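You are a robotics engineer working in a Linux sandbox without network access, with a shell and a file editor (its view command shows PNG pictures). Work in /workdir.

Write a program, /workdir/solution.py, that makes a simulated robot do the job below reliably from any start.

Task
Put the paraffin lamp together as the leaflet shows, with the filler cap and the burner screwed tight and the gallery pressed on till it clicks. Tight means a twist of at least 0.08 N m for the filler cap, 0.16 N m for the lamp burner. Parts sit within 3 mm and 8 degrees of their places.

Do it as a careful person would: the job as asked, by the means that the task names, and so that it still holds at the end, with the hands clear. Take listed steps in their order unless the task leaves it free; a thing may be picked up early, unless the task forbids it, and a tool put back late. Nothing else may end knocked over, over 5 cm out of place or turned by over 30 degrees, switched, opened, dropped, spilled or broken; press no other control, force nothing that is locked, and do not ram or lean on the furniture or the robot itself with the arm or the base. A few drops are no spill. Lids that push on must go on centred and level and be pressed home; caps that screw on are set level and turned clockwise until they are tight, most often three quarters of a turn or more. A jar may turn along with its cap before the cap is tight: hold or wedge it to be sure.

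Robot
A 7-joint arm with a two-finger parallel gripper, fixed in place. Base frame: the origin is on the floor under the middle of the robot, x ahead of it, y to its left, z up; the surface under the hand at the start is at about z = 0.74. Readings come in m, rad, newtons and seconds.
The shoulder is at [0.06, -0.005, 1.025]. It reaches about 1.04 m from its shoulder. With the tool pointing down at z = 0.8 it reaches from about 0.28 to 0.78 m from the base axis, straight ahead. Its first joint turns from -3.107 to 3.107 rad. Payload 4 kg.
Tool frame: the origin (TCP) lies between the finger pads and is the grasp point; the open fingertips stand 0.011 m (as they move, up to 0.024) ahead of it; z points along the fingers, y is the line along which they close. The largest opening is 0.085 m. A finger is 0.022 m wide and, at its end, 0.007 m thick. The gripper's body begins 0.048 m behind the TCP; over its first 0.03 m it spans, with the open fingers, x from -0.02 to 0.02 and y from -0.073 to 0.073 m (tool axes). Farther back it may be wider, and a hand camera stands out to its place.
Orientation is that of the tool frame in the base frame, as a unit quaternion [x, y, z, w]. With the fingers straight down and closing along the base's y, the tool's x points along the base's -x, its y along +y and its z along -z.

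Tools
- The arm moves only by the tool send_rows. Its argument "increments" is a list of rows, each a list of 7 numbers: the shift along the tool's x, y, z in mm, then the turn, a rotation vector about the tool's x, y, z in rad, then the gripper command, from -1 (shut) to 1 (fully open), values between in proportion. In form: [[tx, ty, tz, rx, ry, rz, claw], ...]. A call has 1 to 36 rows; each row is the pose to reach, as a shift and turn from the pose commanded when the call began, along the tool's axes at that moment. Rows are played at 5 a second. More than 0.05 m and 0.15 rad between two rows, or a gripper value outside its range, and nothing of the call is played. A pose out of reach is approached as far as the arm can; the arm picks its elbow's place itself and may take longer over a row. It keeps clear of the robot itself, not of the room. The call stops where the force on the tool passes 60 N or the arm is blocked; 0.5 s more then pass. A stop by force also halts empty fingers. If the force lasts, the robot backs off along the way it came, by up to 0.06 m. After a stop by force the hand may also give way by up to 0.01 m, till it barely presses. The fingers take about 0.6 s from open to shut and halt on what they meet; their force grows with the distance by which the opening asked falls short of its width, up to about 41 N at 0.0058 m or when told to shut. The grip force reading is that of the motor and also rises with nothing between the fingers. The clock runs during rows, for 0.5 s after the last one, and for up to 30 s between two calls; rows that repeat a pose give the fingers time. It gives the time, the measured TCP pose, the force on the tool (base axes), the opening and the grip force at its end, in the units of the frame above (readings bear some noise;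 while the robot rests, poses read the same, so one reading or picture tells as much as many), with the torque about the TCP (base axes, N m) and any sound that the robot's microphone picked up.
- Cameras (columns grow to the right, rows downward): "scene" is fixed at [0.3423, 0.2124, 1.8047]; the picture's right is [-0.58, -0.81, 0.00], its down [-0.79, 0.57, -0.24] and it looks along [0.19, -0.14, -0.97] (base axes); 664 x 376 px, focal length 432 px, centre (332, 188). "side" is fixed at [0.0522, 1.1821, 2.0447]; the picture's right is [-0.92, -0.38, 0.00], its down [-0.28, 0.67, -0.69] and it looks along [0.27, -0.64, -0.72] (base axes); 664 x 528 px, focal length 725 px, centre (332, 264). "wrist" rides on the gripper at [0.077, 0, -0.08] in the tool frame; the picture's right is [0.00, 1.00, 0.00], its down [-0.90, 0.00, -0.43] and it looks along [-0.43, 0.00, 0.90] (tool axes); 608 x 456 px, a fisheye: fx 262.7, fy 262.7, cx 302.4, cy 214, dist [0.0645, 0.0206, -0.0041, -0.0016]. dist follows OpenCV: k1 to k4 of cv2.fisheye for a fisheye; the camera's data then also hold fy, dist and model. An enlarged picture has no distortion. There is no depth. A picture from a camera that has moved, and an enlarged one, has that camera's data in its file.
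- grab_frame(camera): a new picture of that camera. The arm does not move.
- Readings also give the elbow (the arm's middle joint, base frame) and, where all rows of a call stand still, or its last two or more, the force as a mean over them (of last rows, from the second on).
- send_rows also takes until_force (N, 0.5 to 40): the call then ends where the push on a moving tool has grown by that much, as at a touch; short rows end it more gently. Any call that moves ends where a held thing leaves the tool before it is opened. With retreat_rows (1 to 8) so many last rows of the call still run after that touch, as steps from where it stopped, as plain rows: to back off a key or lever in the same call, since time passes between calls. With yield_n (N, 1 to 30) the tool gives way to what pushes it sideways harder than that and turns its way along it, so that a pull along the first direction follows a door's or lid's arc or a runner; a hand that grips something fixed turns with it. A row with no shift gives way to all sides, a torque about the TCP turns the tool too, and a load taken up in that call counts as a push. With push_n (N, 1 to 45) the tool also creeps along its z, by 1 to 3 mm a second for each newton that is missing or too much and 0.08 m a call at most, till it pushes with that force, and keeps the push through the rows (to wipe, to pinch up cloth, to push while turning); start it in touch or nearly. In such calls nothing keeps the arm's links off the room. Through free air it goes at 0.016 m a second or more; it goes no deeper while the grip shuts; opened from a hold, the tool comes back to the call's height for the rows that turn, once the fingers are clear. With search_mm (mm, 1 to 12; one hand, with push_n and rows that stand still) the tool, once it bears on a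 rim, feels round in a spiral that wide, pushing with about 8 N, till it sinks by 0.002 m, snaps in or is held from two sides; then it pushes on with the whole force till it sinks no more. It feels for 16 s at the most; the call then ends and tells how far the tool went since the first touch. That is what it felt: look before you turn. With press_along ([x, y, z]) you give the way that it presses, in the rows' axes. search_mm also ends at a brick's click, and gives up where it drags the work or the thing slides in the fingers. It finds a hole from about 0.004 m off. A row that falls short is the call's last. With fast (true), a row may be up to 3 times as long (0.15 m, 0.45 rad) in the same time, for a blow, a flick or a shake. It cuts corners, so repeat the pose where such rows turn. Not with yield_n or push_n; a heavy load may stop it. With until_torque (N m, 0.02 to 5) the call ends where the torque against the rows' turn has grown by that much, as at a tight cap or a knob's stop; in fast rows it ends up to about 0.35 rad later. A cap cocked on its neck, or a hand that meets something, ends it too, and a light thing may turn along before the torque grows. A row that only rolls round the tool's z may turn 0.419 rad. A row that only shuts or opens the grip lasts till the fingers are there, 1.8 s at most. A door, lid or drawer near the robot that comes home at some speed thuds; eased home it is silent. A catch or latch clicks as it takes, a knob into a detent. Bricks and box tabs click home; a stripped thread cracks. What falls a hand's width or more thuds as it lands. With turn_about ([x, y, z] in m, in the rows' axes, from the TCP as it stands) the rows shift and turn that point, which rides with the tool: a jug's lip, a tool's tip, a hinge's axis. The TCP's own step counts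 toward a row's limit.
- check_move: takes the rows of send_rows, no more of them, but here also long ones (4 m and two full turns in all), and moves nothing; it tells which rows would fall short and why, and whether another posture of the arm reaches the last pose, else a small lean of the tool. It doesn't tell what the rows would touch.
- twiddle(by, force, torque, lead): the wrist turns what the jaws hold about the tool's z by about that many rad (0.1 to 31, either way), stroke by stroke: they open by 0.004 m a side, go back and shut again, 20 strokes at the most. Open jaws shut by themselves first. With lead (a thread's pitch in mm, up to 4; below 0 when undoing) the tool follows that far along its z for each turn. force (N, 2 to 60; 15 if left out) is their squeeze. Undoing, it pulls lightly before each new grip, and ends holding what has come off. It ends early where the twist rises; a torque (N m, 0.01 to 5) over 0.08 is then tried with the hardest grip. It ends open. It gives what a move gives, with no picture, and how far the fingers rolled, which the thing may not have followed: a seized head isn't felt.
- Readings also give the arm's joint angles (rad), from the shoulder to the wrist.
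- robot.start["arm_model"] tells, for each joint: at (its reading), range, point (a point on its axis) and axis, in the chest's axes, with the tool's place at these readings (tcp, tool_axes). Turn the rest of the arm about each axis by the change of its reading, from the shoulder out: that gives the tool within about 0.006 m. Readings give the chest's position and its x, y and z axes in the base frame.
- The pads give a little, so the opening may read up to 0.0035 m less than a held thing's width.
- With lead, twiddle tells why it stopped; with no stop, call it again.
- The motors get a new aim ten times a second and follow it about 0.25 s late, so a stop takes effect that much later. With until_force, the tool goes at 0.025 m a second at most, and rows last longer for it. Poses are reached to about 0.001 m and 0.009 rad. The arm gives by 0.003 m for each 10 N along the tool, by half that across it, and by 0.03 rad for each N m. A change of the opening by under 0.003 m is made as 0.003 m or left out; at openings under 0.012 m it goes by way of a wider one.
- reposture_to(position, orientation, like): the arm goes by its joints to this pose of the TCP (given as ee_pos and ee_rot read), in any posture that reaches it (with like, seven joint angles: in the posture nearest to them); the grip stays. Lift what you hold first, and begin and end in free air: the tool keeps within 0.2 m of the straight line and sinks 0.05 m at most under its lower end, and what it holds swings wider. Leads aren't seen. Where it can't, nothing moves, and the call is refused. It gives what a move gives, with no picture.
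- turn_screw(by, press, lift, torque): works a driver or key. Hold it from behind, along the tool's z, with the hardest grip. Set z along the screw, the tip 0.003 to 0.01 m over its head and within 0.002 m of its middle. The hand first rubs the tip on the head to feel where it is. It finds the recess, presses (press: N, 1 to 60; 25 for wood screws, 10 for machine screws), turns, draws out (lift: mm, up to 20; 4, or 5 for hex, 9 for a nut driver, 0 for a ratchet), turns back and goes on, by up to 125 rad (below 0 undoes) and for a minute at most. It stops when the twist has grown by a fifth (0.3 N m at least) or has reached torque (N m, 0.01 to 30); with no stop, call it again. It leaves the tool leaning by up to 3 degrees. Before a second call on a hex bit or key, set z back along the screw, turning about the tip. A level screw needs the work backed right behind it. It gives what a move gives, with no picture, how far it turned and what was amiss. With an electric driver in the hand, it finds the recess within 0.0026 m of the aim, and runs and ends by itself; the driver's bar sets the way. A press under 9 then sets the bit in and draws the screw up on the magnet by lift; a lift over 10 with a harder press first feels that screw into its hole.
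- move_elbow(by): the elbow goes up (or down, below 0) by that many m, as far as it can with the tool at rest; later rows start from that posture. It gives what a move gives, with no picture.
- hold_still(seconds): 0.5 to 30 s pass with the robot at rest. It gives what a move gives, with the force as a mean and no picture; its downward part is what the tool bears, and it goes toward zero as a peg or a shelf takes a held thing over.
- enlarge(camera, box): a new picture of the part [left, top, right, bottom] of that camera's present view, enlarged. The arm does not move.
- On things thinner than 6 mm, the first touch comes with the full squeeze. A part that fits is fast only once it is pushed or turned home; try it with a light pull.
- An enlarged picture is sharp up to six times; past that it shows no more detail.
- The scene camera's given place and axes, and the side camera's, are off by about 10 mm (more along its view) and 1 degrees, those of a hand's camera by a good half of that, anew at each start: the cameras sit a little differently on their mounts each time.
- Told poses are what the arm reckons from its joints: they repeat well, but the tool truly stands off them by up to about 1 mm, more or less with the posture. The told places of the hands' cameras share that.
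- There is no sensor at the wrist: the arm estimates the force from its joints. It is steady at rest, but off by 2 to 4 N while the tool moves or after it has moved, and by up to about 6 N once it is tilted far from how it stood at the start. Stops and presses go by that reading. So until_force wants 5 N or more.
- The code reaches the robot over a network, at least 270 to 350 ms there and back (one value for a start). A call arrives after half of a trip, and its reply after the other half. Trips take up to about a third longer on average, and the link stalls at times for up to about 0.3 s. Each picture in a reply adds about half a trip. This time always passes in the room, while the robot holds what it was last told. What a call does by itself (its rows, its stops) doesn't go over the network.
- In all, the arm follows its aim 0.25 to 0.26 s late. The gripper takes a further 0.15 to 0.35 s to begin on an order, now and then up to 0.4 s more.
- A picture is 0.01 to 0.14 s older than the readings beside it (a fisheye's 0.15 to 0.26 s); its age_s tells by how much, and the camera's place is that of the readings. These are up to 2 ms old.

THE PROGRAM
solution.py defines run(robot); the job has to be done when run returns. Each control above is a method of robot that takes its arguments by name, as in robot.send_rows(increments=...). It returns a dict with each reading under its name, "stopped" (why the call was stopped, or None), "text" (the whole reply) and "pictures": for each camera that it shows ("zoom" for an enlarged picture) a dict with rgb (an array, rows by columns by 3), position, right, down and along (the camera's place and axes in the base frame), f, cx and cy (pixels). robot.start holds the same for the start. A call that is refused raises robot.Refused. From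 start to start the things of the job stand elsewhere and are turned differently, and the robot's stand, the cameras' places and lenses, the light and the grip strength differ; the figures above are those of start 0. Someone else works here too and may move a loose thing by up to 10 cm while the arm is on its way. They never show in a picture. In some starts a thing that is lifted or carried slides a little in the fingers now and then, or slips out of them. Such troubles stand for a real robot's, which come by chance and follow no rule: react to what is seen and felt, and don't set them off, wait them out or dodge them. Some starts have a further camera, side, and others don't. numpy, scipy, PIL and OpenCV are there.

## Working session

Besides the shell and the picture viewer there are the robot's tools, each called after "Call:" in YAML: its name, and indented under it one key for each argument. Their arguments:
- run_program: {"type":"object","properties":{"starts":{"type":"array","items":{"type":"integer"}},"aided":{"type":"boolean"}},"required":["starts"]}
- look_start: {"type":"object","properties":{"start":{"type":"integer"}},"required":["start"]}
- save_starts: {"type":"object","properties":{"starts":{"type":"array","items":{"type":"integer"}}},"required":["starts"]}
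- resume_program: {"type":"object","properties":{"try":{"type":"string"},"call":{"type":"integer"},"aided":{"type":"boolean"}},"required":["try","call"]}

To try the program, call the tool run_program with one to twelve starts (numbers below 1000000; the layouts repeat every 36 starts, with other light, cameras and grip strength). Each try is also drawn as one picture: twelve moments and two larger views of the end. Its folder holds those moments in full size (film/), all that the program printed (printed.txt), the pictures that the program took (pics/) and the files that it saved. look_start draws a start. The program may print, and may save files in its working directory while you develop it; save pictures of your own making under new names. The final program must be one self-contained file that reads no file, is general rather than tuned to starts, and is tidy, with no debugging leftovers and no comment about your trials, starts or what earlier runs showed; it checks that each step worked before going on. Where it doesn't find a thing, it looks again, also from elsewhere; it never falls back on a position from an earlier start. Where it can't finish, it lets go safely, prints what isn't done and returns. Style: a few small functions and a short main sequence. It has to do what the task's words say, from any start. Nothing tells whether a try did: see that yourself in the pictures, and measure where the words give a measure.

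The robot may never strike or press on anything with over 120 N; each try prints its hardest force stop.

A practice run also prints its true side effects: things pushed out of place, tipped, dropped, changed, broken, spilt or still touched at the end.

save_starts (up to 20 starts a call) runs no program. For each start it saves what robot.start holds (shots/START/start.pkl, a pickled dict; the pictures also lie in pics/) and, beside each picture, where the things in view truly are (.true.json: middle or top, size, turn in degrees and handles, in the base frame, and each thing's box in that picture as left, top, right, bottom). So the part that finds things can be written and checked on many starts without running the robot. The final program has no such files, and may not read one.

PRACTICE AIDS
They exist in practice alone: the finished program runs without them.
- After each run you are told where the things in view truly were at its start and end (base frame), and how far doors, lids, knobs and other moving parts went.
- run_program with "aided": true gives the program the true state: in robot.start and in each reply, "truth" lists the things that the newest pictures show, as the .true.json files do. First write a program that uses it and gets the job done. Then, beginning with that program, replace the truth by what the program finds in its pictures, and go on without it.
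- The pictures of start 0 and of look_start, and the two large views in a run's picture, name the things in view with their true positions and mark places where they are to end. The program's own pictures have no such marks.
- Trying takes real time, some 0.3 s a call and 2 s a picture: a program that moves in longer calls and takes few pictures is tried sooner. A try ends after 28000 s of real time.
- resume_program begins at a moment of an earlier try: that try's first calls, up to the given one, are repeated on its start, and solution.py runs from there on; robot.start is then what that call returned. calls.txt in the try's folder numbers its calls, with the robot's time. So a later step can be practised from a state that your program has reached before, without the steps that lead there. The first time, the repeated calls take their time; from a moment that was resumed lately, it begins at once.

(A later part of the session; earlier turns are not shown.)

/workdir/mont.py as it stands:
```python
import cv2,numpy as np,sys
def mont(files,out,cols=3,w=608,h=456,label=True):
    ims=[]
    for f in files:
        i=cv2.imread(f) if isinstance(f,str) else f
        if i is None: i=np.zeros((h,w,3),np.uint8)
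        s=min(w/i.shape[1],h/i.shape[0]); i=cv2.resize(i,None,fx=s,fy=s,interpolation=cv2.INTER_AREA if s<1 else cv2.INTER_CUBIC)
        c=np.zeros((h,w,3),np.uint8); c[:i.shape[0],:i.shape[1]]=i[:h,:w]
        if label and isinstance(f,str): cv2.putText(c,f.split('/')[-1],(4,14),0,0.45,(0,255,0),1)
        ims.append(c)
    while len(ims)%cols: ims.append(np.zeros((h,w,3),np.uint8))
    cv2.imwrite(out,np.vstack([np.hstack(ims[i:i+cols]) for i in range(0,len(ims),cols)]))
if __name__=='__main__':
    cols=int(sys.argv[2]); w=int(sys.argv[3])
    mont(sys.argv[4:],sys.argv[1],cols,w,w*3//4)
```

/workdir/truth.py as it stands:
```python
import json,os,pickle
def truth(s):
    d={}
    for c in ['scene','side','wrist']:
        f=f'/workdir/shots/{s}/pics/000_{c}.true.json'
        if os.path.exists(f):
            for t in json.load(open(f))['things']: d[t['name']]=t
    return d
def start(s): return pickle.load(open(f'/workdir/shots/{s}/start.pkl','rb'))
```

```bash
cd /workdir; F='s/ q \[[^]]*\]//; s/ rot \[[^]]*\]//; s/the commanded pose.*//'; sed -n '/== chimney gallery/,$p' runs/016_start1/log.txt | cut -c1-330 | sed "$F" | tail -n +51; for s in 2 4 5; do echo; grep -B3 "w 0.0 stopped\|w 24.1 stopped" runs/016_start$s/log.txt | sed "$F" | cut -c1-200; done
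```

```text
  lamp [-0.11 -0.01  0.  ] 0.85 | true [0.619, -0.121, 0.804] foot 0.74 yaw -101.0 tilt 0
   move [ 619.24 -120.89  927.35] [-0.21  0.  ] err [ 0.16 -0.51 -1.35] F [0.5, -1.3, 1.3] w 50.4  
   move [ 619.24 -120.89  889.85] [-0.21  0.  ] err [ 0.26 -0.31 -0.35] F [-1.4, -0.3, 1.5] w 50.4  {'until_force': 7}
   move [ 619.24 -120.89  883.85] [-0.21  0.  ] err [0.16 0.09 2.65] F [-1.6, 0.5, 5.3] w 50.4  {'until_force': 6}
  LOWER [ 0.15  0.09 -0.35] False
  hold seated top [ 0.19 -0.06  8.84] d [ 0.01  0.   -0.03] tilt [-0.04  0.04  0.  ] 0.82 w 50.4 | true [0.62, -0.121, 0.868] foot 0.858 yaw -26.0 tilt 0
   jaws 66.0 66.4 0.1 [-0.2, -0.1, 0.6]
   move [ 619.29 -120.86  919.5 ] [-0.21  0.  ] err [-0.19  0.16 -1.3 ] F [0.8, -0.3, 1.9] w 66.4  
  sits [ 0.46  0.16 -0.14] top [ 0.46  0.16 -0.14] tilt 0.01 0.93 | true [0.62, -0.121, 0.868] foot 0.858 yaw -26.0 tilt 0 | true [0.619, -0.121, 0.804] foot 0.74 yaw -101.0 tilt 0
   move [ 619.29 -120.84  928.48] [-0.21  0.  ] err [ 0.01 -0.06 -0.68] F [0.4, -0.8, 0.4] w 66.4  
   move [ 619.9  -120.66  928.48] [-0.21  0.  ] err [ 0.7  -0.54 -0.48] F [1.4, -1.2, -1.0] w 66.4  
   move [ 619.9  -120.66  917.98] [-0.21  0.  ] err [ 0.5  -0.54 -0.68] F [0.4, -1.0, 2.5] w 66.4  {'until_force': 10}
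   jaws 44.0 44.4 0.1 [0.4, -1.2, 2.6]
   move [ 619.9  -120.66  903.28] [-0.21  0.  ] err [ 0.3  -0.24 -0.38] F [0.8, -1.1, 2.5] w 44.4  {'until_force': 10}
  PRESS 12 [ 1.1  -0.44 -3.88] [0.5, -1.5, 8.6] 48.4
  PRESS 18 [ 2.    1.16 -3.18] [0.0, 1.0, 17.8] 43.1
  PRESS 24 [ 2.5   0.96 -3.78] [-2.2, 1.2, 23.9] 44.4
  PRESS 30 [  2.8   -4.54 -19.68] [-1.0, -3.7, 20.8] 44.0
  PRESS 36 [  3.1   -5.34 -23.58] [-6.8, -2.5, 33.9] 52.4
  PRESS 42 [  4.5   -1.34 -46.08] [-3.5, 1.1, 30.5] 86.9
   move [ 624.4  -122.    922.98] [-0.21  0.02] err [ -3.7    0.5  -19.98] F [-0.2, -0.7, 0.6] w 46.9 stopped in row 2: the held thing left the tool; 
   move [ 620.7  -121.5   922.98] [-0.21  0.  ] err [-0.1   0.4  -0.78] F [0.2, -0.8, 1.8] w 44.4  
   move [ 620.69 -121.46  946.48] [-0.21  0.  ] err [ 0.21 -0.14 -0.08] F [1.3, -0.4, 1.6] w 44.4  
   move [ 523.17 -100.41  976.4 ] [-0.21  0.  ] err [-0.17  0.11 -0.1 ] F [-0.4, -0.4, 1.6] w 44.4  
END 744.6 50.24

  last [-0.3  -0.38  0.  ] 0.94 y 0.73 | true [0.656, -0.425, 0.787] foot 0.744 yaw -97.0 tilt 0
   jaws 0.0 56.7 24.7 [-1.1, 0.1, 2.6]
   move [ 648.18 -420.09  874.36] [-0.62  0.8 ] err [-0.58  0.49  0.24] F [-0.9, -2.0, 3.0] w 57.2  
   move [ 648.12 -420.04 1099.98] [-0.62  0.8 ] err [   0.28    0.14 -217.08] F [-1.0, -0.5, 2.4] w 0.0 stopped in row 1: the held thing left the tool; 

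  last [-0.18 -0.31  0.  ] 0.93 y -0.31 | true [0.57, 0.13, 0.771] foot 0.744 yaw -90.0 tilt 0
   jaws 0.0 20.7 32.8 [-0.6, -2.6, 0.3]
   move [570.76 130.8  840.28] [0.25 0.  ] err [ 0.04 -0.1   0.32] F [-0.6, -0.1, -0.8] w 18.5  
   move [570.76 130.79 947.75] [0.25 0.  ] err [  0.84   0.21 -97.15] F [1.1, 0.6, 0.4] w 0.0 stopped in row 1: the held thing left the tool; 

  last [-0.03 -0.07  0.  ] 0.68 y 0.26 | true [0.597, -0.387, 0.809] foot 0.744 yaw 105.0 tilt 0
   jaws 0.0 35.7 28.9 [-2.0, -1.7, 0.4]
   move [ 597.26 -387.75  902.96] [-0.62  0.  ] err [-0.16 -0.55 -0.56] F [0.2, -1.6, -0.5] w 33.1  
   move [ 576.97 -373.17 1022.29] [-0.62  0.  ] err [  19.63  -13.73 -111.19] F [-2.1, -0.7, -0.8] w 0.0 stopped in row 1: the held thing left the tool; 
--
   move [ 606.55 -392.68  869.22] [-0.62  0.1 ] err [-0.05  0.08 -0.42] F [-0.2, -0.8, 1.3] w 49.9  {'until_force': 10}
  last [ 0.09 -0.35  0.  ] 0.66 y 0.24 | true [0.608, -0.393, 0.809] foot 0.744 yaw 104.0 tilt 0
   jaws 0.0 35.1 28.6 [0.1, -0.6, 1.4]
   move [ 606.56 -392.68  904.16] [-0.62  0.1 ] err [-0.16  0.58  0.44] F [1.0, -2.1, 1.6] w 24.1 stopped in row 1: the held thing left the tool; 
   move [ 602.34 -389.18 1023.17] [-0.62  0.1 ] err [   3.96   -2.92 -109.17] F [1.0, -0.3, -0.1] w 0.0 stopped in row 1: the held thing left the tool; 
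```

```bash
cd /workdir; ls runs/016_start1/*gallery*.png | tail -4; python3 mont.py v/a.png 4 400 $(ls runs/016_start1/*gallery*.png | tail -3) runs/016_start1/film/$(ls runs/016_start1/film | tail -1); ls runs/016_start1/film; grep -h "jaws 0.0" runs/016_start*/log.txt runs/015_start*/log.txt | awk '{print $4}' | tr '\n' ' '
```

```text
runs/016_start1/072_chimney_gallery_last.png
runs/016_start1/073_chimney_gallery_held.png
runs/016_start1/075_chimney_gallery_seated.png
runs/016_start1/076_chimney_gallery_done.png
00_0s.png
01_27s.png
02_61s.png
03_85s.png
04_135s.png
05_171s.png
06_233s.png
07_305s.png
08_383s.png
09_484s.png
10_632s.png
11_745s.png
25.8 25.9 25.5 25.9 26.3 26.0 25.2 24.8 24.0 24.8 24.5 24.2 25.1 24.6 24.7 25.1 25.1 32.8 32.8 32.7 32.9 32.8 32.6 32.7 33.1 32.9 33.0 28.9 28.4 28.5 28.5 28.7 28.6 28.9 28.6 28.6 29.1 28.9 0.1 43.1 0.1 0.1 0.1 42.6 0.0 0.1 42.2 0.1 0.0 0.1 42.6 0.1 0.1 42.3 0.0 0.0 42.6 0.0 0.0 0.1 0.1 34.2 0.0 0.2 0.2 33.9 0.1 0.0 33.5 0.1 0.1 0.0 33.5 0.1 0.0 33.6 0.0 0.1 33.1 0.1 0.1 0.0 34.4 0.0 0.0 33.7 0.1 0.1 33.6 0.0 
```

View /workdir/v/a.png

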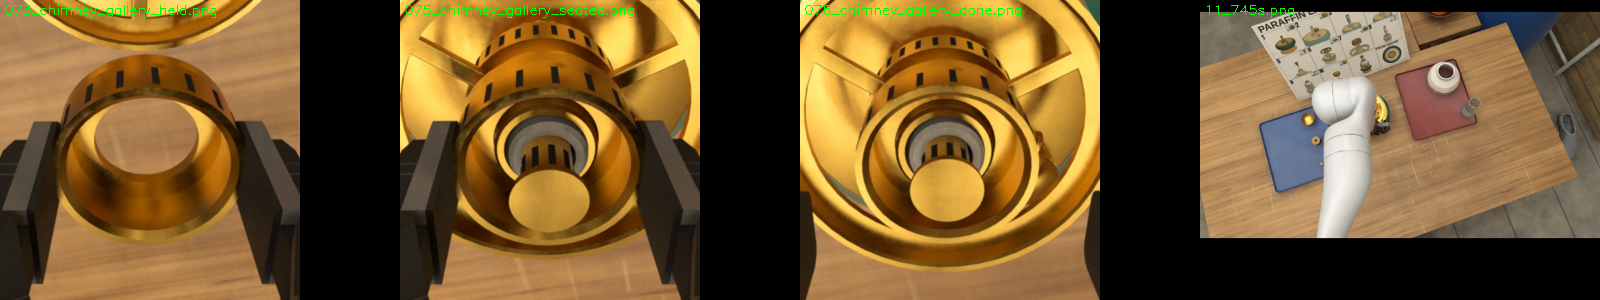

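```bash
cd /workdir; grep -n "push_n" runs/016_start1/calls.txt | cut -c1-150 | head -3; tail -22 runs/016_start1/calls.txt | cut -c1-120 | head -12; for s in 2 4 5; do grep -h "PRESS\|HEARD" runs/016_start$s/log.txt; done; grep -h PRESS -A1 runs/009_start0/log.txt | head
```

```text
326 705.3 s send_rows
327 706.6 s hold_still
328 707.0 s enlarge
329 709.1 s send_rows
330 710.2 s send_rows
331 711.5 s hold_still
332 711.9 s enlarge
333 713.2 s send_rows
334 714.3 s send_rows
335 715.5 s send_rows
336 717.0 s send_rows
337 718.4 s send_rows
  PRESS 12 [ 0.83 -0.45 -1.14] [-1.6, -0.3, 12.3] 44.5
  HEARD ['heard: snap']
  PRESS 18 [ 1.03  0.05 -3.24] [-2.4, 1.8, 16.7] 47.3
  PRESS 12 [ 1.05 -0.21 -1.06] [-0.9, 1.3, 11.7] 44.8
  HEARD ['heard: snap']
  PRESS 18 [ 2.15  2.19 -1.96] [-0.3, 1.8, 18.4] 42.2
  PRESS 12 [ 1.   -0.7  -1.44] [-3.6, 0.0, 11.7] 44.7
  HEARD ['heard: snap']
  PRESS 18 [ 1.2  -0.5  -2.24] [-2.4, -2.3, 18.8] 42.9
  PRESS [  4.94   0.78 100.46] clock: 485.9
ee_pos: [0.6322, 0.1153, 0.8709]
```

```bash
cd /workdir && wc -l dev/main.py && cat dev/main.py
```

```text
685 dev/main.py
"""Assemble the paraffin lamp, guided by the wrist camera.

Every part is a solid of revolution, so its pose is found by laying its rims and silhouette over
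the edges in a picture. Part sizes are in mm, everything else in m and rad.
"""
from dataclasses import dataclass, field
from itertools import product

import cv2
import numpy as np
from scipy.optimize import least_squares, minimize
from scipy.spatial.transform import Rotation
import pickle, time  #DBG
np.set_printoptions(precision=2, suppress=True, linewidth=200)  #DBG
LOG = open('log.txt', 'w')  #DBG
def log(*a): print(*[round(x, 2) if isinstance(x, float) else x for x in a], file=LOG, flush=True)  #DBG

MM = 1e-3
UP = np.array([0, 0, 1.0])
TABLE = 0.74
SHOULDER = np.array([0.06, 0, 1.025])
WRIST_REACH, WRIST_TO_TCP = 0.695, 0.31
OPEN = 0.085
LENS = np.array([0.077, 0, -0.08])
LENS_AXES = np.array([[0, 1, 0], [-0.902, 0, -0.432], [-0.432, 0, 0.902]])
SURE = 0.42


@dataclass(eq=False)
class Part:
    name: str
    profile: list
    marks: list
    width: float = 0
    depth: float = 0
    seat: float = 0
    loose: float = 0
    torque: float = 0
    lean: float = 0

    def __post_init__(self):
        self.profile = np.array(self.profile, float)
        self.radius, self.height = self.profile.max(0) * MM
        self.width, self.depth, self.seat, self.loose = np.array([self.width, self.depth, self.seat, self.loose]) * MM
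        section = cv2.fillPoly(np.zeros((1400, 800), np.uint8), [np.int32(self.profile * 10 + [0, 10])], 1)
        self.section = cv2.erode(section, np.ones((5, 5)))


FOUNT = Part("fount", [(0, 0), (60, 0), (69.8, 43), (69.6, 67.5), (61.3, 73), (61.3, 75.7), (16.7, 76), (16.8, 87.3), (15.8, 88), (13.5, 88), (13.5, 76), (6.9, 76), (6.9, 127.8), (5.8, 129), (3.9, 129), (3.9, 90), (0, 90)], [(61.3, 72), (69.6, 64)])
NECK = Part("filler neck", [(4.9, 76), (7.25, 76), (7.25, 84.8), (6.25, 86), (4.9, 86)], [])
CAP = Part("filler cap", [(0, 0), (11.8, 0), (11.7, 12.2), (9.5, 13.8), (5.5, 14.7), (0, 15)], [(11.8, 9)], 24, 10, 77, 4.5, 0.13)
WICK = Part("wick sleeve", [(7.6, 0), (11.4, 0), (11.4, 30), (11.2, 30), (11.2, 53.8), (10, 55), (7.6, 55)], [(7.6, 55), (11.3, 54)], 23, 18, 76)
BURNER = Part("lamp burner", [(17, 0), (21.4, 0), (21.4, 16.3), (26.1, 16.3), (26, 28.2), (15, 28.2), (15, 48.8), (14, 50), (12.1, 50), (12.1, 12), (17, 12)], [(12.1, 50), (15, 49), (26, 29)], 30, 16, 76.5, 5.8, 0.22)
SPREADER = Part("flame spreader", [(0, 0), (2.3, 0), (2.5, 17), (7, 17), (7.2, 34.2), (9.9, 34.2), (9.9, 36.1), (0, 36.1)], [(9.9, 39.8)], 20, 10, 110.5)
RING = Part("shade ring", [(15.6, 0), (56, 0), (56.7, 11), (54.4, 11), (53.4, 9.8), (53.2, 3.7), (46.7, 3.7), (46.7, 0), (21.8, 0), (21.8, 11.8), (15.6, 11.8)], [(15.6, 12), (21.8, 12), (56.7, 11), (46.7, 3.7)], 43.6, 7.5, 105)
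GALLERY = Part("chimney gallery", [(15.8, 0), (25.9, 0), (25.9, 20), (23.9, 20), (22.1, 18.1), (22.1, 5), (15.5, 5)], [(25.9, 20), (15.5, 5), (22.5, 19)], 52, 13, 116.5, 1.6)
CHIMNEY = Part("glass chimney", [(19, 0), (21, 0), (21, 22), (25.5, 38), (25.5, 47), (18, 68), (18, 130), (15.8, 130), (15.8, 68), (23, 47), (23, 38), (19, 22)], [(18, 130), (15.8, 130)], 36, 30, 121.5)
SHADE = Part("white lamp shade", [(49, 0), (52, 0), (56.5, 28), (49.5, 50), (28.8, 75), (28.8, 85.5), (25.5, 85.8), (26, 73.2), (47, 49), (53.5, 28)], [(25.6, 85.5), (56.5, 28)], 57, 11, 108, lean=0.8)
SMOKE = Part("smoke cap", [(0, 0), (14, 0), (14, 9.4), (19.8, 9.4), (19.8, 21.9), (21.6, 21.9), (21.9, 22.8), (17, 26.5), (9, 29), (0, 30)], [(21.9, 22.8)], 43, 17, 243)
PARTS = [CAP, WICK, BURNER, SPREADER, RING, GALLERY, CHIMNEY, SHADE, SMOKE]


# ---------------------------------------------------------------- geometry

def unit(v):
    return v / np.linalg.norm(v, axis=-1, keepdims=True)


def heading(yaw):
    return np.array([np.cos(yaw), np.sin(yaw), 0])


def azimuth(p, origin=SHOULDER):
    return np.arctan2(p[1] - origin[1], p[0] - origin[0])


def level(p, z):
    return np.r_[p[:2], z]


def apart(p, q):
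    return np.linalg.norm((p - q)[..., :2], axis=-1)


def tool_axes(yaw, lean):
    """Fingers down and the camera toward `yaw`, then tipped that way by `lean`."""
    return Rotation.from_euler("yz", [-lean, yaw]).as_matrix() @ np.diag([1.0, -1, -1])


def fingertip(width):
    """How far the fingertips stand ahead of the TCP at this opening."""
    return np.sqrt(0.0568 ** 2 - (width / 2 - 0.00544) ** 2) - 0.03203


@dataclass(eq=False)
class Body:
    """A part in a pose: the middle of its foot, and axes whose z runs up through it."""
    part: Part
    foot: np.ndarray
    axes: np.ndarray = field(default_factory=lambda: np.eye(3))

    @property
    def top(self):
        return self.foot + self.axes[:, 2] * self.part.height

    def moved(self, shift, turn=np.eye(3)):
        return Body(self.part, shift + turn @ self.foot, turn @ self.axes)

    def hull(self, margin):
        rims = [(r * MM + margin) * heading(a) + UP * z * MM for r, z in self.part.profile for a in np.arange(12) * np.pi / 6]
        return self.foot + np.array(rims) @ self.axes.T

    def contains(self, points):
        x, y, z = np.moveaxis(np.float32((points - self.foot) @ self.axes * 1e4), -1, 0)
        return cv2.remap(self.part.section, np.hypot(x, y), z + 10, cv2.INTER_NEAREST) > 0

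    def edges(self, eye):
        """Short strokes (pairs of points) along the sharp rims and the silhouette, seen from `eye`."""
        x, y, height = (eye - self.foot) @ self.axes / MM
        distance, corners = np.hypot(x, y), self.part.profile
        sides = np.roll(corners, -1, 0) - corners
        normals = unit(sides[:, ::-1] * [1, -1])
        spacing, strokes = 0.7 + corners.max() / 60, []
        for (r, z), side, before, after in zip(corners, sides, np.roll(normals, 1, 0), normals):
            a = np.linspace(0, 2 * np.pi, int(2 * np.pi * r / spacing), endpoint=False)
            first, second = (n[0] * (distance * np.cos(a) - r) + n[1] * (height - z) > 0 for n in (before, after))
            strokes += [[(r, z, t), (r, z, t + 0.01)] for t in a[(first != second) | first & (before @ after < 0.8)]]
            graze = (r - after[1] * (height - z) / after[0]) / distance if after[0] > 0.01 else 1
            if abs(graze) < 1:
                along = np.arange(0.3, np.hypot(*side), spacing) / np.hypot(*side)
                strokes += [[(*((r, z) + t * side), way * np.arccos(graze)) for t in (u, u + 0.01)] for u in along for way in (-1, 1)]
        r, z, a = np.moveaxis(np.array(strokes), -1, 0)
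        a = a + np.arctan2(y, x)
        return self.foot + np.stack([r * np.cos(a), r * np.sin(a), z], -1) @ self.axes.T * MM


# ---------------------------------------------------------------- vision

def edge_field(rgb, blur):
    """Edge strength, as a vector at twice the edge's angle so that its polarity drops out."""
    img = cv2.GaussianBlur(rgb.astype(np.float32), (0, 0), blur)
    gx, gy = cv2.Sobel(img, -1, 1, 0) / 8, cv2.Sobel(img, -1, 0, 1) / 8
    xx, yy, xy = (gx * gx).sum(2), (gy * gy).sum(2), (gx * gy).sum(2)
    return np.dstack([xx - yy, 2 * xy]) / (xx + yy + 1)[..., None] ** 0.75


def sample(img, pixels):
    return cv2.remap(img, np.float32(pixels), None, cv2.INTER_LINEAR)


class View:
    """A wrist picture, with the hand's pose and opening when it was taken."""

    def __init__(self, picture, arm):
        self.picture, self.p, self.R, self.width = picture, arm.p, arm.R, arm.width
        self.size = np.array(picture["rgb"].shape[1::-1])
        self.edges = edge_field(picture["rgb"], 1.0)
        self.correct(arm.trim)

    def correct(self, trim):
        self.eye = self.p + self.R @ (LENS + trim[:3])
        self.axes = Rotation.from_rotvec(trim[3:]).as_matrix() @ LENS_AXES @ self.R.T

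    def pixels(self, points):
        d, lens = (points - self.eye) @ self.axes.T, self.picture
        if "dist" in lens:
            r = np.hypot(d[..., 0], d[..., 1]) + 1e-9
            t = np.arctan2(r, d[..., 2])
            scale = t * np.polyval([*lens["dist"][::-1], 1], t * t) / r
        else:
            scale = 1 / np.maximum(d[..., 2], MM)
        return d[..., :2] * scale[..., None] * lens["f"] + [lens["cx"], lens["cy"]]

    def in_hand(self, points):
        x, y, z = np.moveaxis((points - self.p) @ self.R, -1, 0)
        y, z = abs(y) - self.width / 2, z - fingertip(self.width)
        finger = (abs(x) < 0.0115) & (z < MM) & (y > -0.3 * MM) & (y < 0.009 - z / 3)
        return finger | (abs(x) < 0.02) & (z < -0.042) & (y < 0.04) & ((y > -0.01) | (z < -0.062))

    def outline(self, bodies, others=()):
        """The strokes of `bodies` that nothing hides, and their directions in the picture."""
        strokes = np.concatenate([body.edges(self.eye) for body in bodies])
        rays = self.eye - strokes[:, :1]
        rays = strokes[:, :1] + unit(rays) * np.arange(0.6 * MM, np.linalg.norm(rays, axis=2).min(), 0.8 * MM)[:, None]
        hidden = np.any([self.in_hand(rays)] + [body.contains(rays) for body in [*bodies, *others]], (0, 2))
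        pixels = self.pixels(strokes)
        shown = ~hidden & (pixels[:, 0] > 0).all(1) & (pixels[:, 0] < self.size).all(1)
        a, b = unit(pixels[shown, 1] - pixels[shown, 0]).T
        return strokes[shown, 0], np.stack([b * b - a * a, -2 * a * b], 1)

    def rim_map(self, rims, grid, cell):
        """For each grid point, how well level circles (radius, height) about it lie on edges."""
        total = 0
        for r, z in rims:
            e = edge_field(sample(self.picture["rgb"], self.pixels(grid + UP * z * MM)), 0.7)
            n = int(r * MM / cell) + 2
            y, x = np.mgrid[-n:n + 1, -n:n + 1]
            ring, a = np.maximum(0, 1 - abs(np.hypot(x, y) - r * MM / cell)), 2 * np.arctan2(y, x)
            total += (cv2.filter2D(e[..., 0], -1, ring * np.cos(a)) + cv2.filter2D(e[..., 1], -1, ring * np.sin(a))) / ring.sum()
        return total / len(rims)


def match(views, bodies, reach, others=(), step=0.9):
    """Shift and tilt `bodies` as one till their outline lies on the pictures' edges.

    `reach` is how far to search along the first body's x, y and z (mm) and about its x and y
    (degrees); 0 keeps that fixed. Gives the first body's new pose and the share of the outline seen.
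    """
    body = bodies[0]
    lever = max(body.part.height, body.part.radius)
    reach = np.r_[reach[:3], np.radians(reach[3:]) * lever / MM]
    free, limit = np.eye(5)[reach > 0], np.maximum(reach[reach > 0] + 1, 3)
    outlines = [(view, *view.outline(bodies, others)) for view in views]
    outlines = [o for o in outlines if len(o[1]) > 20]
    if not outlines:
        return body, 0

    def motion(x):
        x = x @ free * MM
        turn = Rotation.from_rotvec(x[:, 3:] / lever @ body.axes.T[:2]).as_matrix()
        return body.top + x[:, :3] @ body.axes.T - turn @ body.top, turn

    def support(x, fields, count, most=np.inf):
        (shift, turn), total = motion(x), 0
        for (view, points, ways), edges in zip(outlines, fields):
            some = np.s_[::1 + len(points) // count]
            pixels = view.pixels(points[some] @ turn.transpose(0, 2, 1) + shift[:, None])
            total += (sample(edges, pixels) * ways[some]).sum(2).clip(-most, most).mean(1)
        return total / len(outlines)

    def polish(x):
        simplex = np.vstack([x, x + 0.3 * np.eye(len(x))])
        return minimize(lambda x: -support(x[None], sharp, 900)[0], x, method="Nelder-Mead", bounds=np.c_[-limit, limit], options=dict(initial_simplex=simplex, xatol=0.02, fatol=0.002))

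    sharp = [view.edges for view, *_ in outlines]
    soft = [cv2.GaussianBlur(v.edges, (0, 0), 0.4 * step * MM * v.picture["f"] / np.linalg.norm(body.top - v.eye)) for v, *_ in outlines]
    grid = np.array(list(product(*[np.arange(-(r // step), r // step + 1) * step for r in reach[reach > 0]])))
    scores = np.concatenate([support(batch, soft, 200) for batch in np.array_split(grid, 1 + len(grid) // 1000)])
    best = min((polish(x) for x in (grid[scores.argmax()], 0 * grid[0])), key=lambda result: result.fun)
    shift, turn = motion(best.x[None])
    return body.moved(shift[0], turn[0]), support(best.x[None], sharp, 900, 3)[0] / 3


def table_map(views, rims, grid, cell):
    """Rim support over the whole table, each view counting where it looks steeply down."""
    total = weights = 0
    for view in views:
        coarse = grid[::4, ::4] + UP * rims[0][1] * MM
        u, v = np.moveaxis(view.pixels(coarse), -1, 0)
        weight = np.exp(-(apart(coarse, view.eye) / 0.25) ** 2) * (12 < v) * (v < 262) * (abs(u - 304) < 270)
        weight = cv2.resize(weight, grid.shape[1::-1])
        weight *= weight > 0.15
        x, y, w, h = cv2.boundingRect(np.uint8(weight > 0))
        box, score = np.s_[max(0, y - 50):y + h + 50, max(0, x - 50):x + w + 50], np.zeros_like(weight)
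        score[box] = view.rim_map(rims, grid[box], cell)
        total, weights = total + weight * score, weights + weight
    return total / (weights + 0.3)


def spot(views, part, table, taken):
    """The likeliest place where `part` stands, away from the `taken` (centre, radius) circles."""
    cell = 1.4 * MM
    x, y = np.meshgrid(np.arange(0.26, 1.04, cell), np.arange(-0.7, 0.7, cell))
    grid = np.dstack([x, y, 0 * x + table + 3 * MM])
    score, found = table_map(views, part.marks, grid, cell), []
    for centre, radius in taken:
        score[apart(grid, centre) < radius] = 0
    for _ in range(12 if part is CHIMNEY else 4):
        body = Body(part, grid.reshape(-1, 3)[score.argmax()])
        nearest = sorted(views, key=lambda view: np.linalg.norm(view.pixels(body.top) - (304, 150)))[:3]
        match_, seen = match(nearest, [body], (2, 2, 3, 0, 0))
        found.append((match_, seen + score.max() / 6))
        score[apart(grid, body.foot) < 0.015] = 0
    log('  spot', part.name, max(found, key=lambda f: f[1])[0].foot * 1e3, np.array([f[1] for f in found]))  #DBG
    return max(found, key=lambda f: f[1])[0]


# ---------------------------------------------------------------- arm

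def overreach(p, yaw, lean):
    return np.linalg.norm(p - WRIST_TO_TCP * tool_axes(yaw, lean)[:, 2] - SHOULDER) - WRIST_REACH


def within_reach(p, yaw, lean):
    while overreach(p, yaw, lean) > 0.015:
        p = p - 0.005 * heading(azimuth(p))
    return p


def opening(part):
    return part.width + 0.014


def grasp_point(body, yaw, lean):
    part, R = body.part, tool_axes(yaw, lean)
    edge = 0.0077 * min(1, lean / 0.8)
    return body.top + UP * ((0.011 - edge) * np.sin(lean) - part.depth) + edge * R[:, 0] - fingertip(part.width) * R[:, 2]


def clearance(p, R, width, bodies):
    """The least gap between the hand, taken as a set of balls, and the bodies, taken as posts."""
    half, tip = width / 2 / MM, fingertip(width) / MM
    fingers = [(0, s * y, z, r) for s in (-1, 1) for y, z, r in ((half + 2, tip - 12, 12), (half + 18, tip - 50, 16), (half / 2 + 32, -55, 20))]
    balls = np.array(fingers + [(0, 0, -70, 24), (0, 0, -110, 45), (0, 0, -170, 50), (0, 0, -240, 50), (82, 0, -92, 24), (55, 0, -150, 45), (-48, 0, -120, 24)]) * MM
< truncated lines 307-394 >
...           box = np.r_[np.maximum(middle - half, 0), np.minimum(middle + half, whole.size)]
            r = self.robot.enlarge(camera="wrist", box=box.tolist()); picture = r["pictures"]["zoom"]
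        self.truth = r.get('truth')  #DBG
        self.n += 1; name = f'{self.n:03d}_{tag}'.replace(' ', '_')  #DBG
        pickle.dump(dict(pic={k: v for k, v in picture.items() if k != 'rgb'}, p=self.p, R=self.R, trim=self.trim, truth=r.get('truth'), w=self.width, yaw=self.yaw, lean=self.lean, bodies=[(b.part.name, b.foot, b.axes) for b in bodies]), open(name + '.pkl', 'wb'))  #DBG
        cv2.imwrite(name + '.png', picture['rgb'][..., ::-1])  #DBG
        return View(picture, self)


def things(tr):  #DBG
    return {t['name'].replace('green lamp ', ''): t for t in (tr['things'] if isinstance(tr, dict) else tr or [])}  #DBG
def tr(arm, part):  #DBG
    t = things(arm.truth).get(part.name)  #DBG
    return f"| true {t['centre']} foot {t['foot_top_z'][0]} yaw {t['yaw']} tilt {t['tilt']}" if t else ''  #DBG
def tilt(b): return np.degrees(np.arccos(min(1, b.axes[2, 2])))  #DBG


# ---------------------------------------------------------------- the job

class Job:
    def __init__(self, robot):
        self.arm = Arm(robot)
        self.lamp, self.filler = UP * TABLE, np.zeros(3)
        self.fitted, self.loose, self.held = [], {}, None
        self.misses = {part: [] for part in [FOUNT, *PARTS]}

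    def home(self, part, rise=0.0):
        return Body(part, self.lamp + (self.filler if part is CAP else 0) + UP * (part.seat + rise))

    def built(self):
        return [self.home(part) for part in [FOUNT, *self.fitted]]

    def top(self):
        return max(body.top[2] for body in self.built())

    def others(self, part):
        return self.built() + [body for body in self.loose.values() if body.part is not part]

    def carried(self):
        return [self.held.moved(self.arm.p, self.arm.R)] if self.held else []

    def travel(self, p, yaw, lean):
        """Go up, across above everything, and down."""
        arm = self.arm
        hang = max([0.03] + [-(tool_axes(yaw, l) @ self.held.foot)[2] for l in (lean, arm.lean) if self.held])
        z = max(self.top(), self.lamp[2] + 0.135) + hang + 0.012
        arm.rise(z)
        arm.move(within_reach(level(p, max(z, p[2])), yaw, lean), yaw, lean)
        if p[2] < z and not arm.stopped:
            arm.move(p, until_force=10)

    def survey(self):
        views = []
        for radius, lean, turns in ((0.50, 0.25, (-0.8, -0.4, 0, 0.4, 0.8)), (0.68, 0.55, (0.68, 0.34, 0, -0.34, -0.68))):
            for yaw in turns:
                self.travel(level(SHOULDER, 1.08) + radius * heading(yaw), yaw, lean)
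                views.append(self.arm.look(tag='survey'))
        return views

    def spot_parts(self, views):
        for view in views:
            view.correct(self.arm.trim)
        taken = [(self.lamp, FOUNT.radius + 0.011)]
        for part in (SHADE, RING, BURNER, GALLERY, SMOKE, WICK, SPREADER, CAP, CHIMNEY):
            if part not in self.fitted:
                self.loose[part] = spot(views, part, self.lamp[2], taken + self.misses[part])
                taken.append((self.loose[part].foot, part.radius + 0.011))

    def calibrate(self, fount):
        """Look at the fount from all round to learn its place and how the camera sits on the hand."""
        arm, yaw, top = self.arm, azimuth(fount.foot), fount.foot + UP * 0.19
        out, side = heading(yaw), heading(yaw + np.pi / 2)
        poses = [(top + UP * 0.06 - 0.04 * out, 0, 0), (top, 1.9, 0), (top, 0, 0), (top, -1.9, 0), (top - 0.077 * out + 0.05 * side, 0, 0), (top - 0.077 * out - 0.05 * side, 0, 0), (top - 0.05 * out, 0, 0.7)]
        views, seen = [], []
        for p, turn, lean in poses:
            self.travel(p, yaw + turn, lean)
            view = arm.look([fount], 0.02, 'cal')
            fount, score = match([view], [fount], (16, 16, 12, 0, 0), step=1.5)
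            log('cal', fount.foot * 1e3, score)  #DBG
            if score < SURE:
                return False
            views.append(view)
            seen.append(view.axes @ (fount.foot + UP * 0.085 - view.eye))

        def misfit(x):
            for view in views:
                view.correct(x[:6])
            gaps = [view.eye + ray @ view.axes - UP * 0.085 - x[6:] for view, ray in zip(views, seen)]
            return np.r_[np.ravel(gaps) / (0.3 * MM), x[:3] / 0.006, x[3:6] / 0.012]

        x = least_squares(misfit, np.r_[arm.trim, fount.foot], x_scale=0.01, loss="soft_l1").x
        log('trim', x * 1e3, 'res', abs(misfit(x)[:-6].reshape(-1, 3).T * .3).max(1), tr(arm, FOUNT))  #DBG
        if abs(misfit(x)).max() > 6:
            return False
        arm.trim, self.lamp = x[:6], x[6:]
        return self.find_filler(views[0])

    def find_filler(self, view):
        spots = self.lamp + 0.048 * np.array([heading(a) for a in np.arange(0, 2 * np.pi, 0.12)])
        neck, score = max((match([view], [Body(NECK, p)], (3, 3, 0, 0, 0), self.carried()) for p in spots), key=lambda f: f[1])
        self.filler = neck.foot - self.lamp
        log('  neck', self.filler * 1e3, score)  #DBG
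        return score > SURE

    def find_all(self):
        for _ in range(3):
            views = self.survey()
            if self.calibrate(spot(views, FOUNT, TABLE, [])):
                self.spot_parts(views)
                return True
        return False

    def find_lamp(self):
        """Measure the lamp's place anew; if it isn't there, search the table for it."""
        arm = self.arm
        view = arm.look(self.built(), 0.01, 'lamp')
        fount, score = match([view], self.built(), (10, 10, 0, 0, 0), self.carried())
        log('  lamp', (fount.foot - self.lamp) * 1e3, score, tr(arm, FOUNT))  #DBG
        if score < SURE:
            self.lamp = level(spot(self.survey(), FOUNT, self.lamp[2], []).foot, self.lamp[2])
            return False
        self.lamp = fount.foot
        return bool(self.fitted) or self.find_filler(view)

    def pick(self, part):
        arm, body = self.arm, self.loose[part]
        above = Body(part, level(self.home(part).foot, self.top() + 0.015))
        leans = [l for l in np.arange(part.lean, 1.15, 0.1) if overreach(grasp_point(above, azimuth(above.foot), l), azimuth(above.foot), l) < 0.01]
        yaw, lean = choose_pose(body, leans or [1.1], self.others(part))
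        log('  pose', yaw - azimuth(body.foot), lean, 'gap', clearance(grasp_point(body, yaw, lean), tool_axes(yaw, lean), opening(part), self.others(part)) * 1e3)  #DBG
        over = body.top + UP * 0.16 - tool_axes(yaw, lean) @ LENS
        self.travel(within_reach(level(over, max(over[2], self.lamp[2] + 0.18)), yaw, lean), yaw, lean)
        views = [arm.look([body], 0.015, part.name + ' over')]
        body, score = match(views, [body], (14, 14, 3, 0, 0), self.built())
        log('  over', body.foot * 1e3, score, tr(arm, part))  #DBG
        if score < SURE:
            self.misses[part].append((self.loose[part].foot, 0.01))
            return False
        arm.jaws(opening(part))
        hover = grasp_point(body, yaw, lean) + UP * (part.depth + 0.015)
        arm.move(within_reach(level(hover, arm.aim[0][2]), yaw, lean))
        arm.move(hover, until_force=10)
        views.append(arm.look([body], 0.008, part.name + ' hover'))
        body, score = match(views, [body], (4, 4, 6, 0, 0), self.built())
        near, score = match(views[1:], [body], (2, 2, 0, 0, 0), self.built())
        log('  hover', body.foot * 1e3, (near.foot - body.foot) * 1e3, score)  #DBG
        if score < SURE:
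            return False
        arm.move(grasp_point(near, yaw, lean), until_force=10)
        body, score = match([arm.look([near], 0.005, part.name + ' last')], [near], (3, 3, 0, 0, 0), self.built())
        log('  last', (body.foot - near.foot) * 1e3, score, 'y', ((body.top - arm.p) @ arm.R)[1] * 1e3, tr(arm, part))  #DBG
        if score < SURE or arm.p[2] > grasp_point(body, yaw, lean)[2] + 0.003:
            return False
        arm.jaws(0)
        if abs(arm.width + MM - part.width) > 3 * MM:
            arm.jaws(opening(part))
            return False
        self.loose[part] = body
        self.held = Body(part, body.foot - arm.p, tool_axes(yaw, 0) * [1, -1, -1]).moved(np.zeros(3), arm.R.T)
        arm.move(arm.aim[0] + UP * 0.035)
        return True

    def check_hold(self, tag):
        """Measure how the part sits in the fingers now; false if it has gone."""
        arm, part = self.arm, self.held.part
        view = arm.look(self.carried(), 0.009, part.name + tag)
        if arm.width < part.width - 5 * MM:
            log('  LOST', arm.width * 1e3, tr(arm, part)); arm.look(tag='lost'); log(tr(arm, part))  #DBG
            self.held = None
            return False
        body, score = match([view], self.carried(), (7, 0.1, 8, 0.1, 12), self.built(), step=1.1)
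        was = self.held  #DBG
        self.held = body.moved(-arm.p).moved(np.zeros(3), arm.R.T)
        log('  hold' + tag, 'top', self.held.top * 1e3, 'd', (self.held.top - was.top) * 1e3, 'tilt', np.degrees(self.held.axes[:, 2] - was.axes[:, 2]), score, 'w', arm.width * 1e3, tr(arm, part))  #DBG
        return True

    def holding_pose(self, foot, yaw):
        """The hand's pose that stands the held part upright on `foot`."""
        lean = np.arctan2(self.held.axes[0, 2], -self.held.axes[2, 2])
        return foot - tool_axes(yaw, lean) @ self.held.foot, yaw, lean

    def lower(self, foot):
        """Feel the held part down onto `foot`; gives how far above that it came to rest."""
        arm, yaw = self.arm, self.arm.yaw
        if arm.move(*self.holding_pose(foot + UP * 0.003, yaw), step=0.0025, until_force=7):
            arm.move(*self.holding_pose(foot - UP * 0.003, yaw), step=0.0006, until_force=6)
        log('  LOWER', (self.carried()[0].foot - foot) * 1e3, bool(arm.stopped))  #DBG
        return self.carried()[0].foot[2] - foot[2] if self.check_hold(' seated') else np.inf

    def let_go(self):
        arm, part = self.arm, self.held.part
        self.loose[part], self.held = self.carried()[0], None
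        arm.jaws(opening(part))
        arm.rise(arm.p[2] + (0.08 if part is SHADE else part.depth + 0.02))

    def insert(self, part):
        arm = self.arm
        for nudge in ((0, 0), (0, 0), (1.2, 0), (-1.2, 0), (0, 1.2), (0, -1.2)):
            goal = self.home(part, part.loose)
            yaw = choose_pose(goal, [max(0, arm.lean)], self.others(part))[0] if part is CAP else azimuth(goal.foot)
            back = 0 if part is SHADE else part.radius + 0.04
            self.travel(*self.holding_pose(level(goal.foot, self.top() + 0.012) - back * heading(yaw), yaw))
            if not self.check_hold(' held'):
                return False
            if not self.find_lamp():
                continue
            foot = self.home(part, part.loose).foot
            if part is SMOKE:
                chimney, score = match([arm.look([self.home(CHIMNEY)], 0.005, 'chimney top')], [self.home(CHIMNEY)], (4, 4, 0, 0.1, 0.1), self.built()[:-2] + [self.home(SHADE)] + self.carried())
                log('  chimney top', (chimney.top - self.home(CHIMNEY).top) * 1e3, score, tr(arm, CHIMNEY))  #DBG
                foot = level(chimney.top, foot[2])
            foot = foot + np.r_[nudge, 0] * MM
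            arm.move(*self.holding_pose(level(foot, self.top() + 0.012), yaw))
            gap = self.lower(foot)
            if not self.held:
                return False
            if gap < 3 * MM:
                self.let_go()
                return True
            log('  BLOCKED', gap * 1e3)  #DBG
        return False

    def sits(self, part, rise):
        """Look whether the part stands in its place, `rise` above its seat."""
        want = self.home(part, rise)
        view = self.arm.look([want], 0.012, part.name + ' done')
        body, score = match([view], [want], (5, 5, 7, 0.1, 0.1), self.built())
        log('  sits', (body.foot - want.foot) * 1e3, 'top', (body.top - want.top) * 1e3, 'tilt', tilt(body), score, tr(self.arm, part), tr(self.arm, FOUNT))  #DBG
        self.loose[part] = Body(part, level(body.top, want.foot[2]))
        return True

    def screw(self, part):
        arm, body = self.arm, self.loose[part]
        yaw, half = azimuth(body.foot), 1.0
        if part is CAP:
            yaw, half = yaw + (azimuth(body.foot, self.lamp) - yaw + np.pi / 2) % np.pi - np.pi / 2, 0.7
        p = grasp_point(body, yaw, 0)
        self.travel(p + UP * 0.02, yaw + half, 0)
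        turned = 0
        while turned < 22:
            arm.move(p - UP * min(part.loose, turned / (2 * np.pi) * 2.5 * MM), yaw + half, 0)
            reply = arm.read(arm.robot.twiddle(by=2 * half, force=20, torque=part.torque, lead=2.5))
            arm.claw = 2 * arm.width / OPEN - 1
            turned += float(reply["text"].split("fingers rolled:")[1].split()[0])
            if turned < 2.1: log(list(reply))  #DBG
            log('  TWIDDLE', turned, 'yaw', arm.yaw - yaw, 'err', (arm.p - p) * 1e3, arm.stopped)  #DBG
            if arm.stopped:
                break
        arm.jaws(opening(part))
        arm.rise(arm.p[2] + part.depth + 0.02)
        return True

    def press(self, part):
        arm, rim = self.arm, self.loose[part].top
        self.travel(rim + UP * 0.04, azimuth(rim), 0)
        arm.jaws(0.044)
        arm.move(rim + UP * (fingertip(0.044) + 0.003), until_force=10)
        for push in (12, 18, 24, 30, 36, 42):
            clicked = "heard" in arm.stay(12, push_n=push)["text"]
            log('  PRESS', push, (arm.p - UP * fingertip(.044) - rim) * 1e3, arm.last['ft_force'], arm.width * 1e3)  #DBG
            if clicked:
                break
        arm.rise(rim[2] + 0.045)
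        return clicked

    def fit(self, part):
        for _ in range(4):
            if self.pick(part) and self.insert(part) and self.sits(part, part.loose):
                if part.loose and not ((self.screw if part.torque else self.press)(part) and self.sits(part, 0)):
                    return False
                self.fitted.append(part)
                del self.loose[part]
                return True
            if self.held:
                return False
            self.arm.jaws(opening(part))
            self.spot_parts(self.survey())
        return False


def run(robot):
    job = Job(robot)
    arm = job.arm
    arm.rise(1.14)
    arm.unfold(level(SHOULDER, 1.14) + 0.45 * heading(-0.6), -0.6, 0.2)
    if job.find_all():
        for part in PARTS:
            log('==', part.name, arm.last['clock'], time.process_time())  #DBG
            if not job.fit(part):
                print('not done:', part.name)
                break
    arm.rise(job.top() + 0.06)
    arm.move(arm.p - heading(azimuth(arm.p)) * 0.1 + UP * 0.03)
    log('END', arm.last['clock'], time.process_time())  #DBG
```

```bash
cd /workdir && ls; ls runs | tail -20; cat dev/sumlog.py; cat dev/l3.py
```

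```text
dev
mont.py
pics
runs
shots
solution.py
start0
truth.py
v
008_start22
008_start27
008_start3
008_start31
008_start33
008_start35
008_start6
009_start0
010_start0
011_start0
012_start0
013_start15
013_start17
014_start17
015_start17
015_start3
016_start1
016_start2
016_start4
016_start5
import sys,re,glob,numpy as np
def nums(s): return [float(x) for x in re.findall(r'-?\d+\.?\d*(?:e-?\d+)?',s)]
for run in sorted(sum([glob.glob('/workdir/runs/'+a) for a in sys.argv[1:]],[])):
    L=open(run+'/log.txt').read().splitlines(); part=''; out=[]; mins={}
    for l in L:
        l=re.sub(r' +',' ',l); h=l.split('|')[0]; k=l.strip().split(' ')[0]
        if l.startswith('=='): part=' '.join(l.split()[1:-2]); continue
        if k in('over','hover','lamp','neck','sits','cal'): s=nums(h)[-1]
        elif k=='last': s=nums(h)[-2]
        elif k=='hold': s=nums(h)[-2]
        else: s=None
        if s is not None and s<mins.get(k,(9,))[0]: mins[k]=(s,part[:7])
        flag=s is not None and s<.5
        if k=='hold':
            n=nums(h); flag|= np.linalg.norm(n[3:6])>1.2 or np.linalg.norm(n[6:9])>2
        if k=='sits':
            n=nums(h); flag|= np.linalg.norm(n[0:3])>2 or n[6]>3
        if k=='lamp': flag|= np.linalg.norm(nums(h)[:2])>2
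        if k=='last': flag|= abs(nums(h)[-1])>1.3
        if k=='pose': flag|= nums(h)[-1]<8
        if k=='move' and 'stopped' in l and 'until_force' not in l: flag=True; l=re.sub(r' (q|rot) \[[^]]*\]','',l)
        if k in('LOST','BLOCKED') or k=='HEARD' and 'snap' not in l or flag or k.isupper() and k not in('LOWER','TWIDDLE','PRESS','HEARD','END'): out.append(f'  [{part[:9]}]{l[:210]}')
        if k=='TWIDDLE' and not l.endswith('None'): out.append(f'  [{part[:9]}] roll {nums(l)[0]}') if abs(nums(l)[0]-(12.2 if 'cap' in part else 15.5))>.5 else 0
    print(run.split('/')[-1],L[-1][:40],' '.join(f'{k}={v[0]}({v[1]})' for k,v in mins.items())); print(*out[:14],sep='\n') if out else 0
import os,sys,glob; _c=os.getcwd(); os.chdir('/tmp'); sys.path[:0]=['/workdir/dev','/workdir']
from main import *
import main
os.chdir(_c)
from truth import truth,start
from mont import mont
from types import SimpleNamespace as NS
BY={p.name:p for p in PARTS+[FOUNT,NECK]}
def rec(f):
    f=glob.glob(f if f.startswith('/') else '/workdir/runs/'+f); f=sorted(x for x in f if x.endswith('.pkl'))[0]
    d=pickle.load(open(f,'rb'))
    if 'rgb' not in d['pic']: d['pic']['rgb']=cv2.imread(f[:-4]+'.png')[...,::-1].copy()
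    d['name']=f; return d
def recs(pat): return [rec(f) for f in sorted(glob.glob('/workdir/runs/'+pat+'.pkl'))]
def view_of(d,trim=None): return View(d['pic'],NS(p=d['p'],R=d['R'],width=d.get('w',.085),trim=d['trim'] if trim is None else trim))
def bodies_of(d): return [Body(BY[n],f,a) for n,f,a in d['bodies']]
def draw(v,bodies,others=(),scale=1):
    im=cv2.resize(v.picture['rgb'][...,::-1].copy(),None,fx=scale,fy=scale,interpolation=cv2.INTER_CUBIC)
    if bodies:
      for p in v.pixels(v.outline(bodies,others)[0]): cv2.circle(im,tuple(np.int32((p+.5)*scale*16-8)),16,(255,0,255),-1,cv2.LINE_AA,4)
    return im
def echo(): main.LOG=sys.stdout
```

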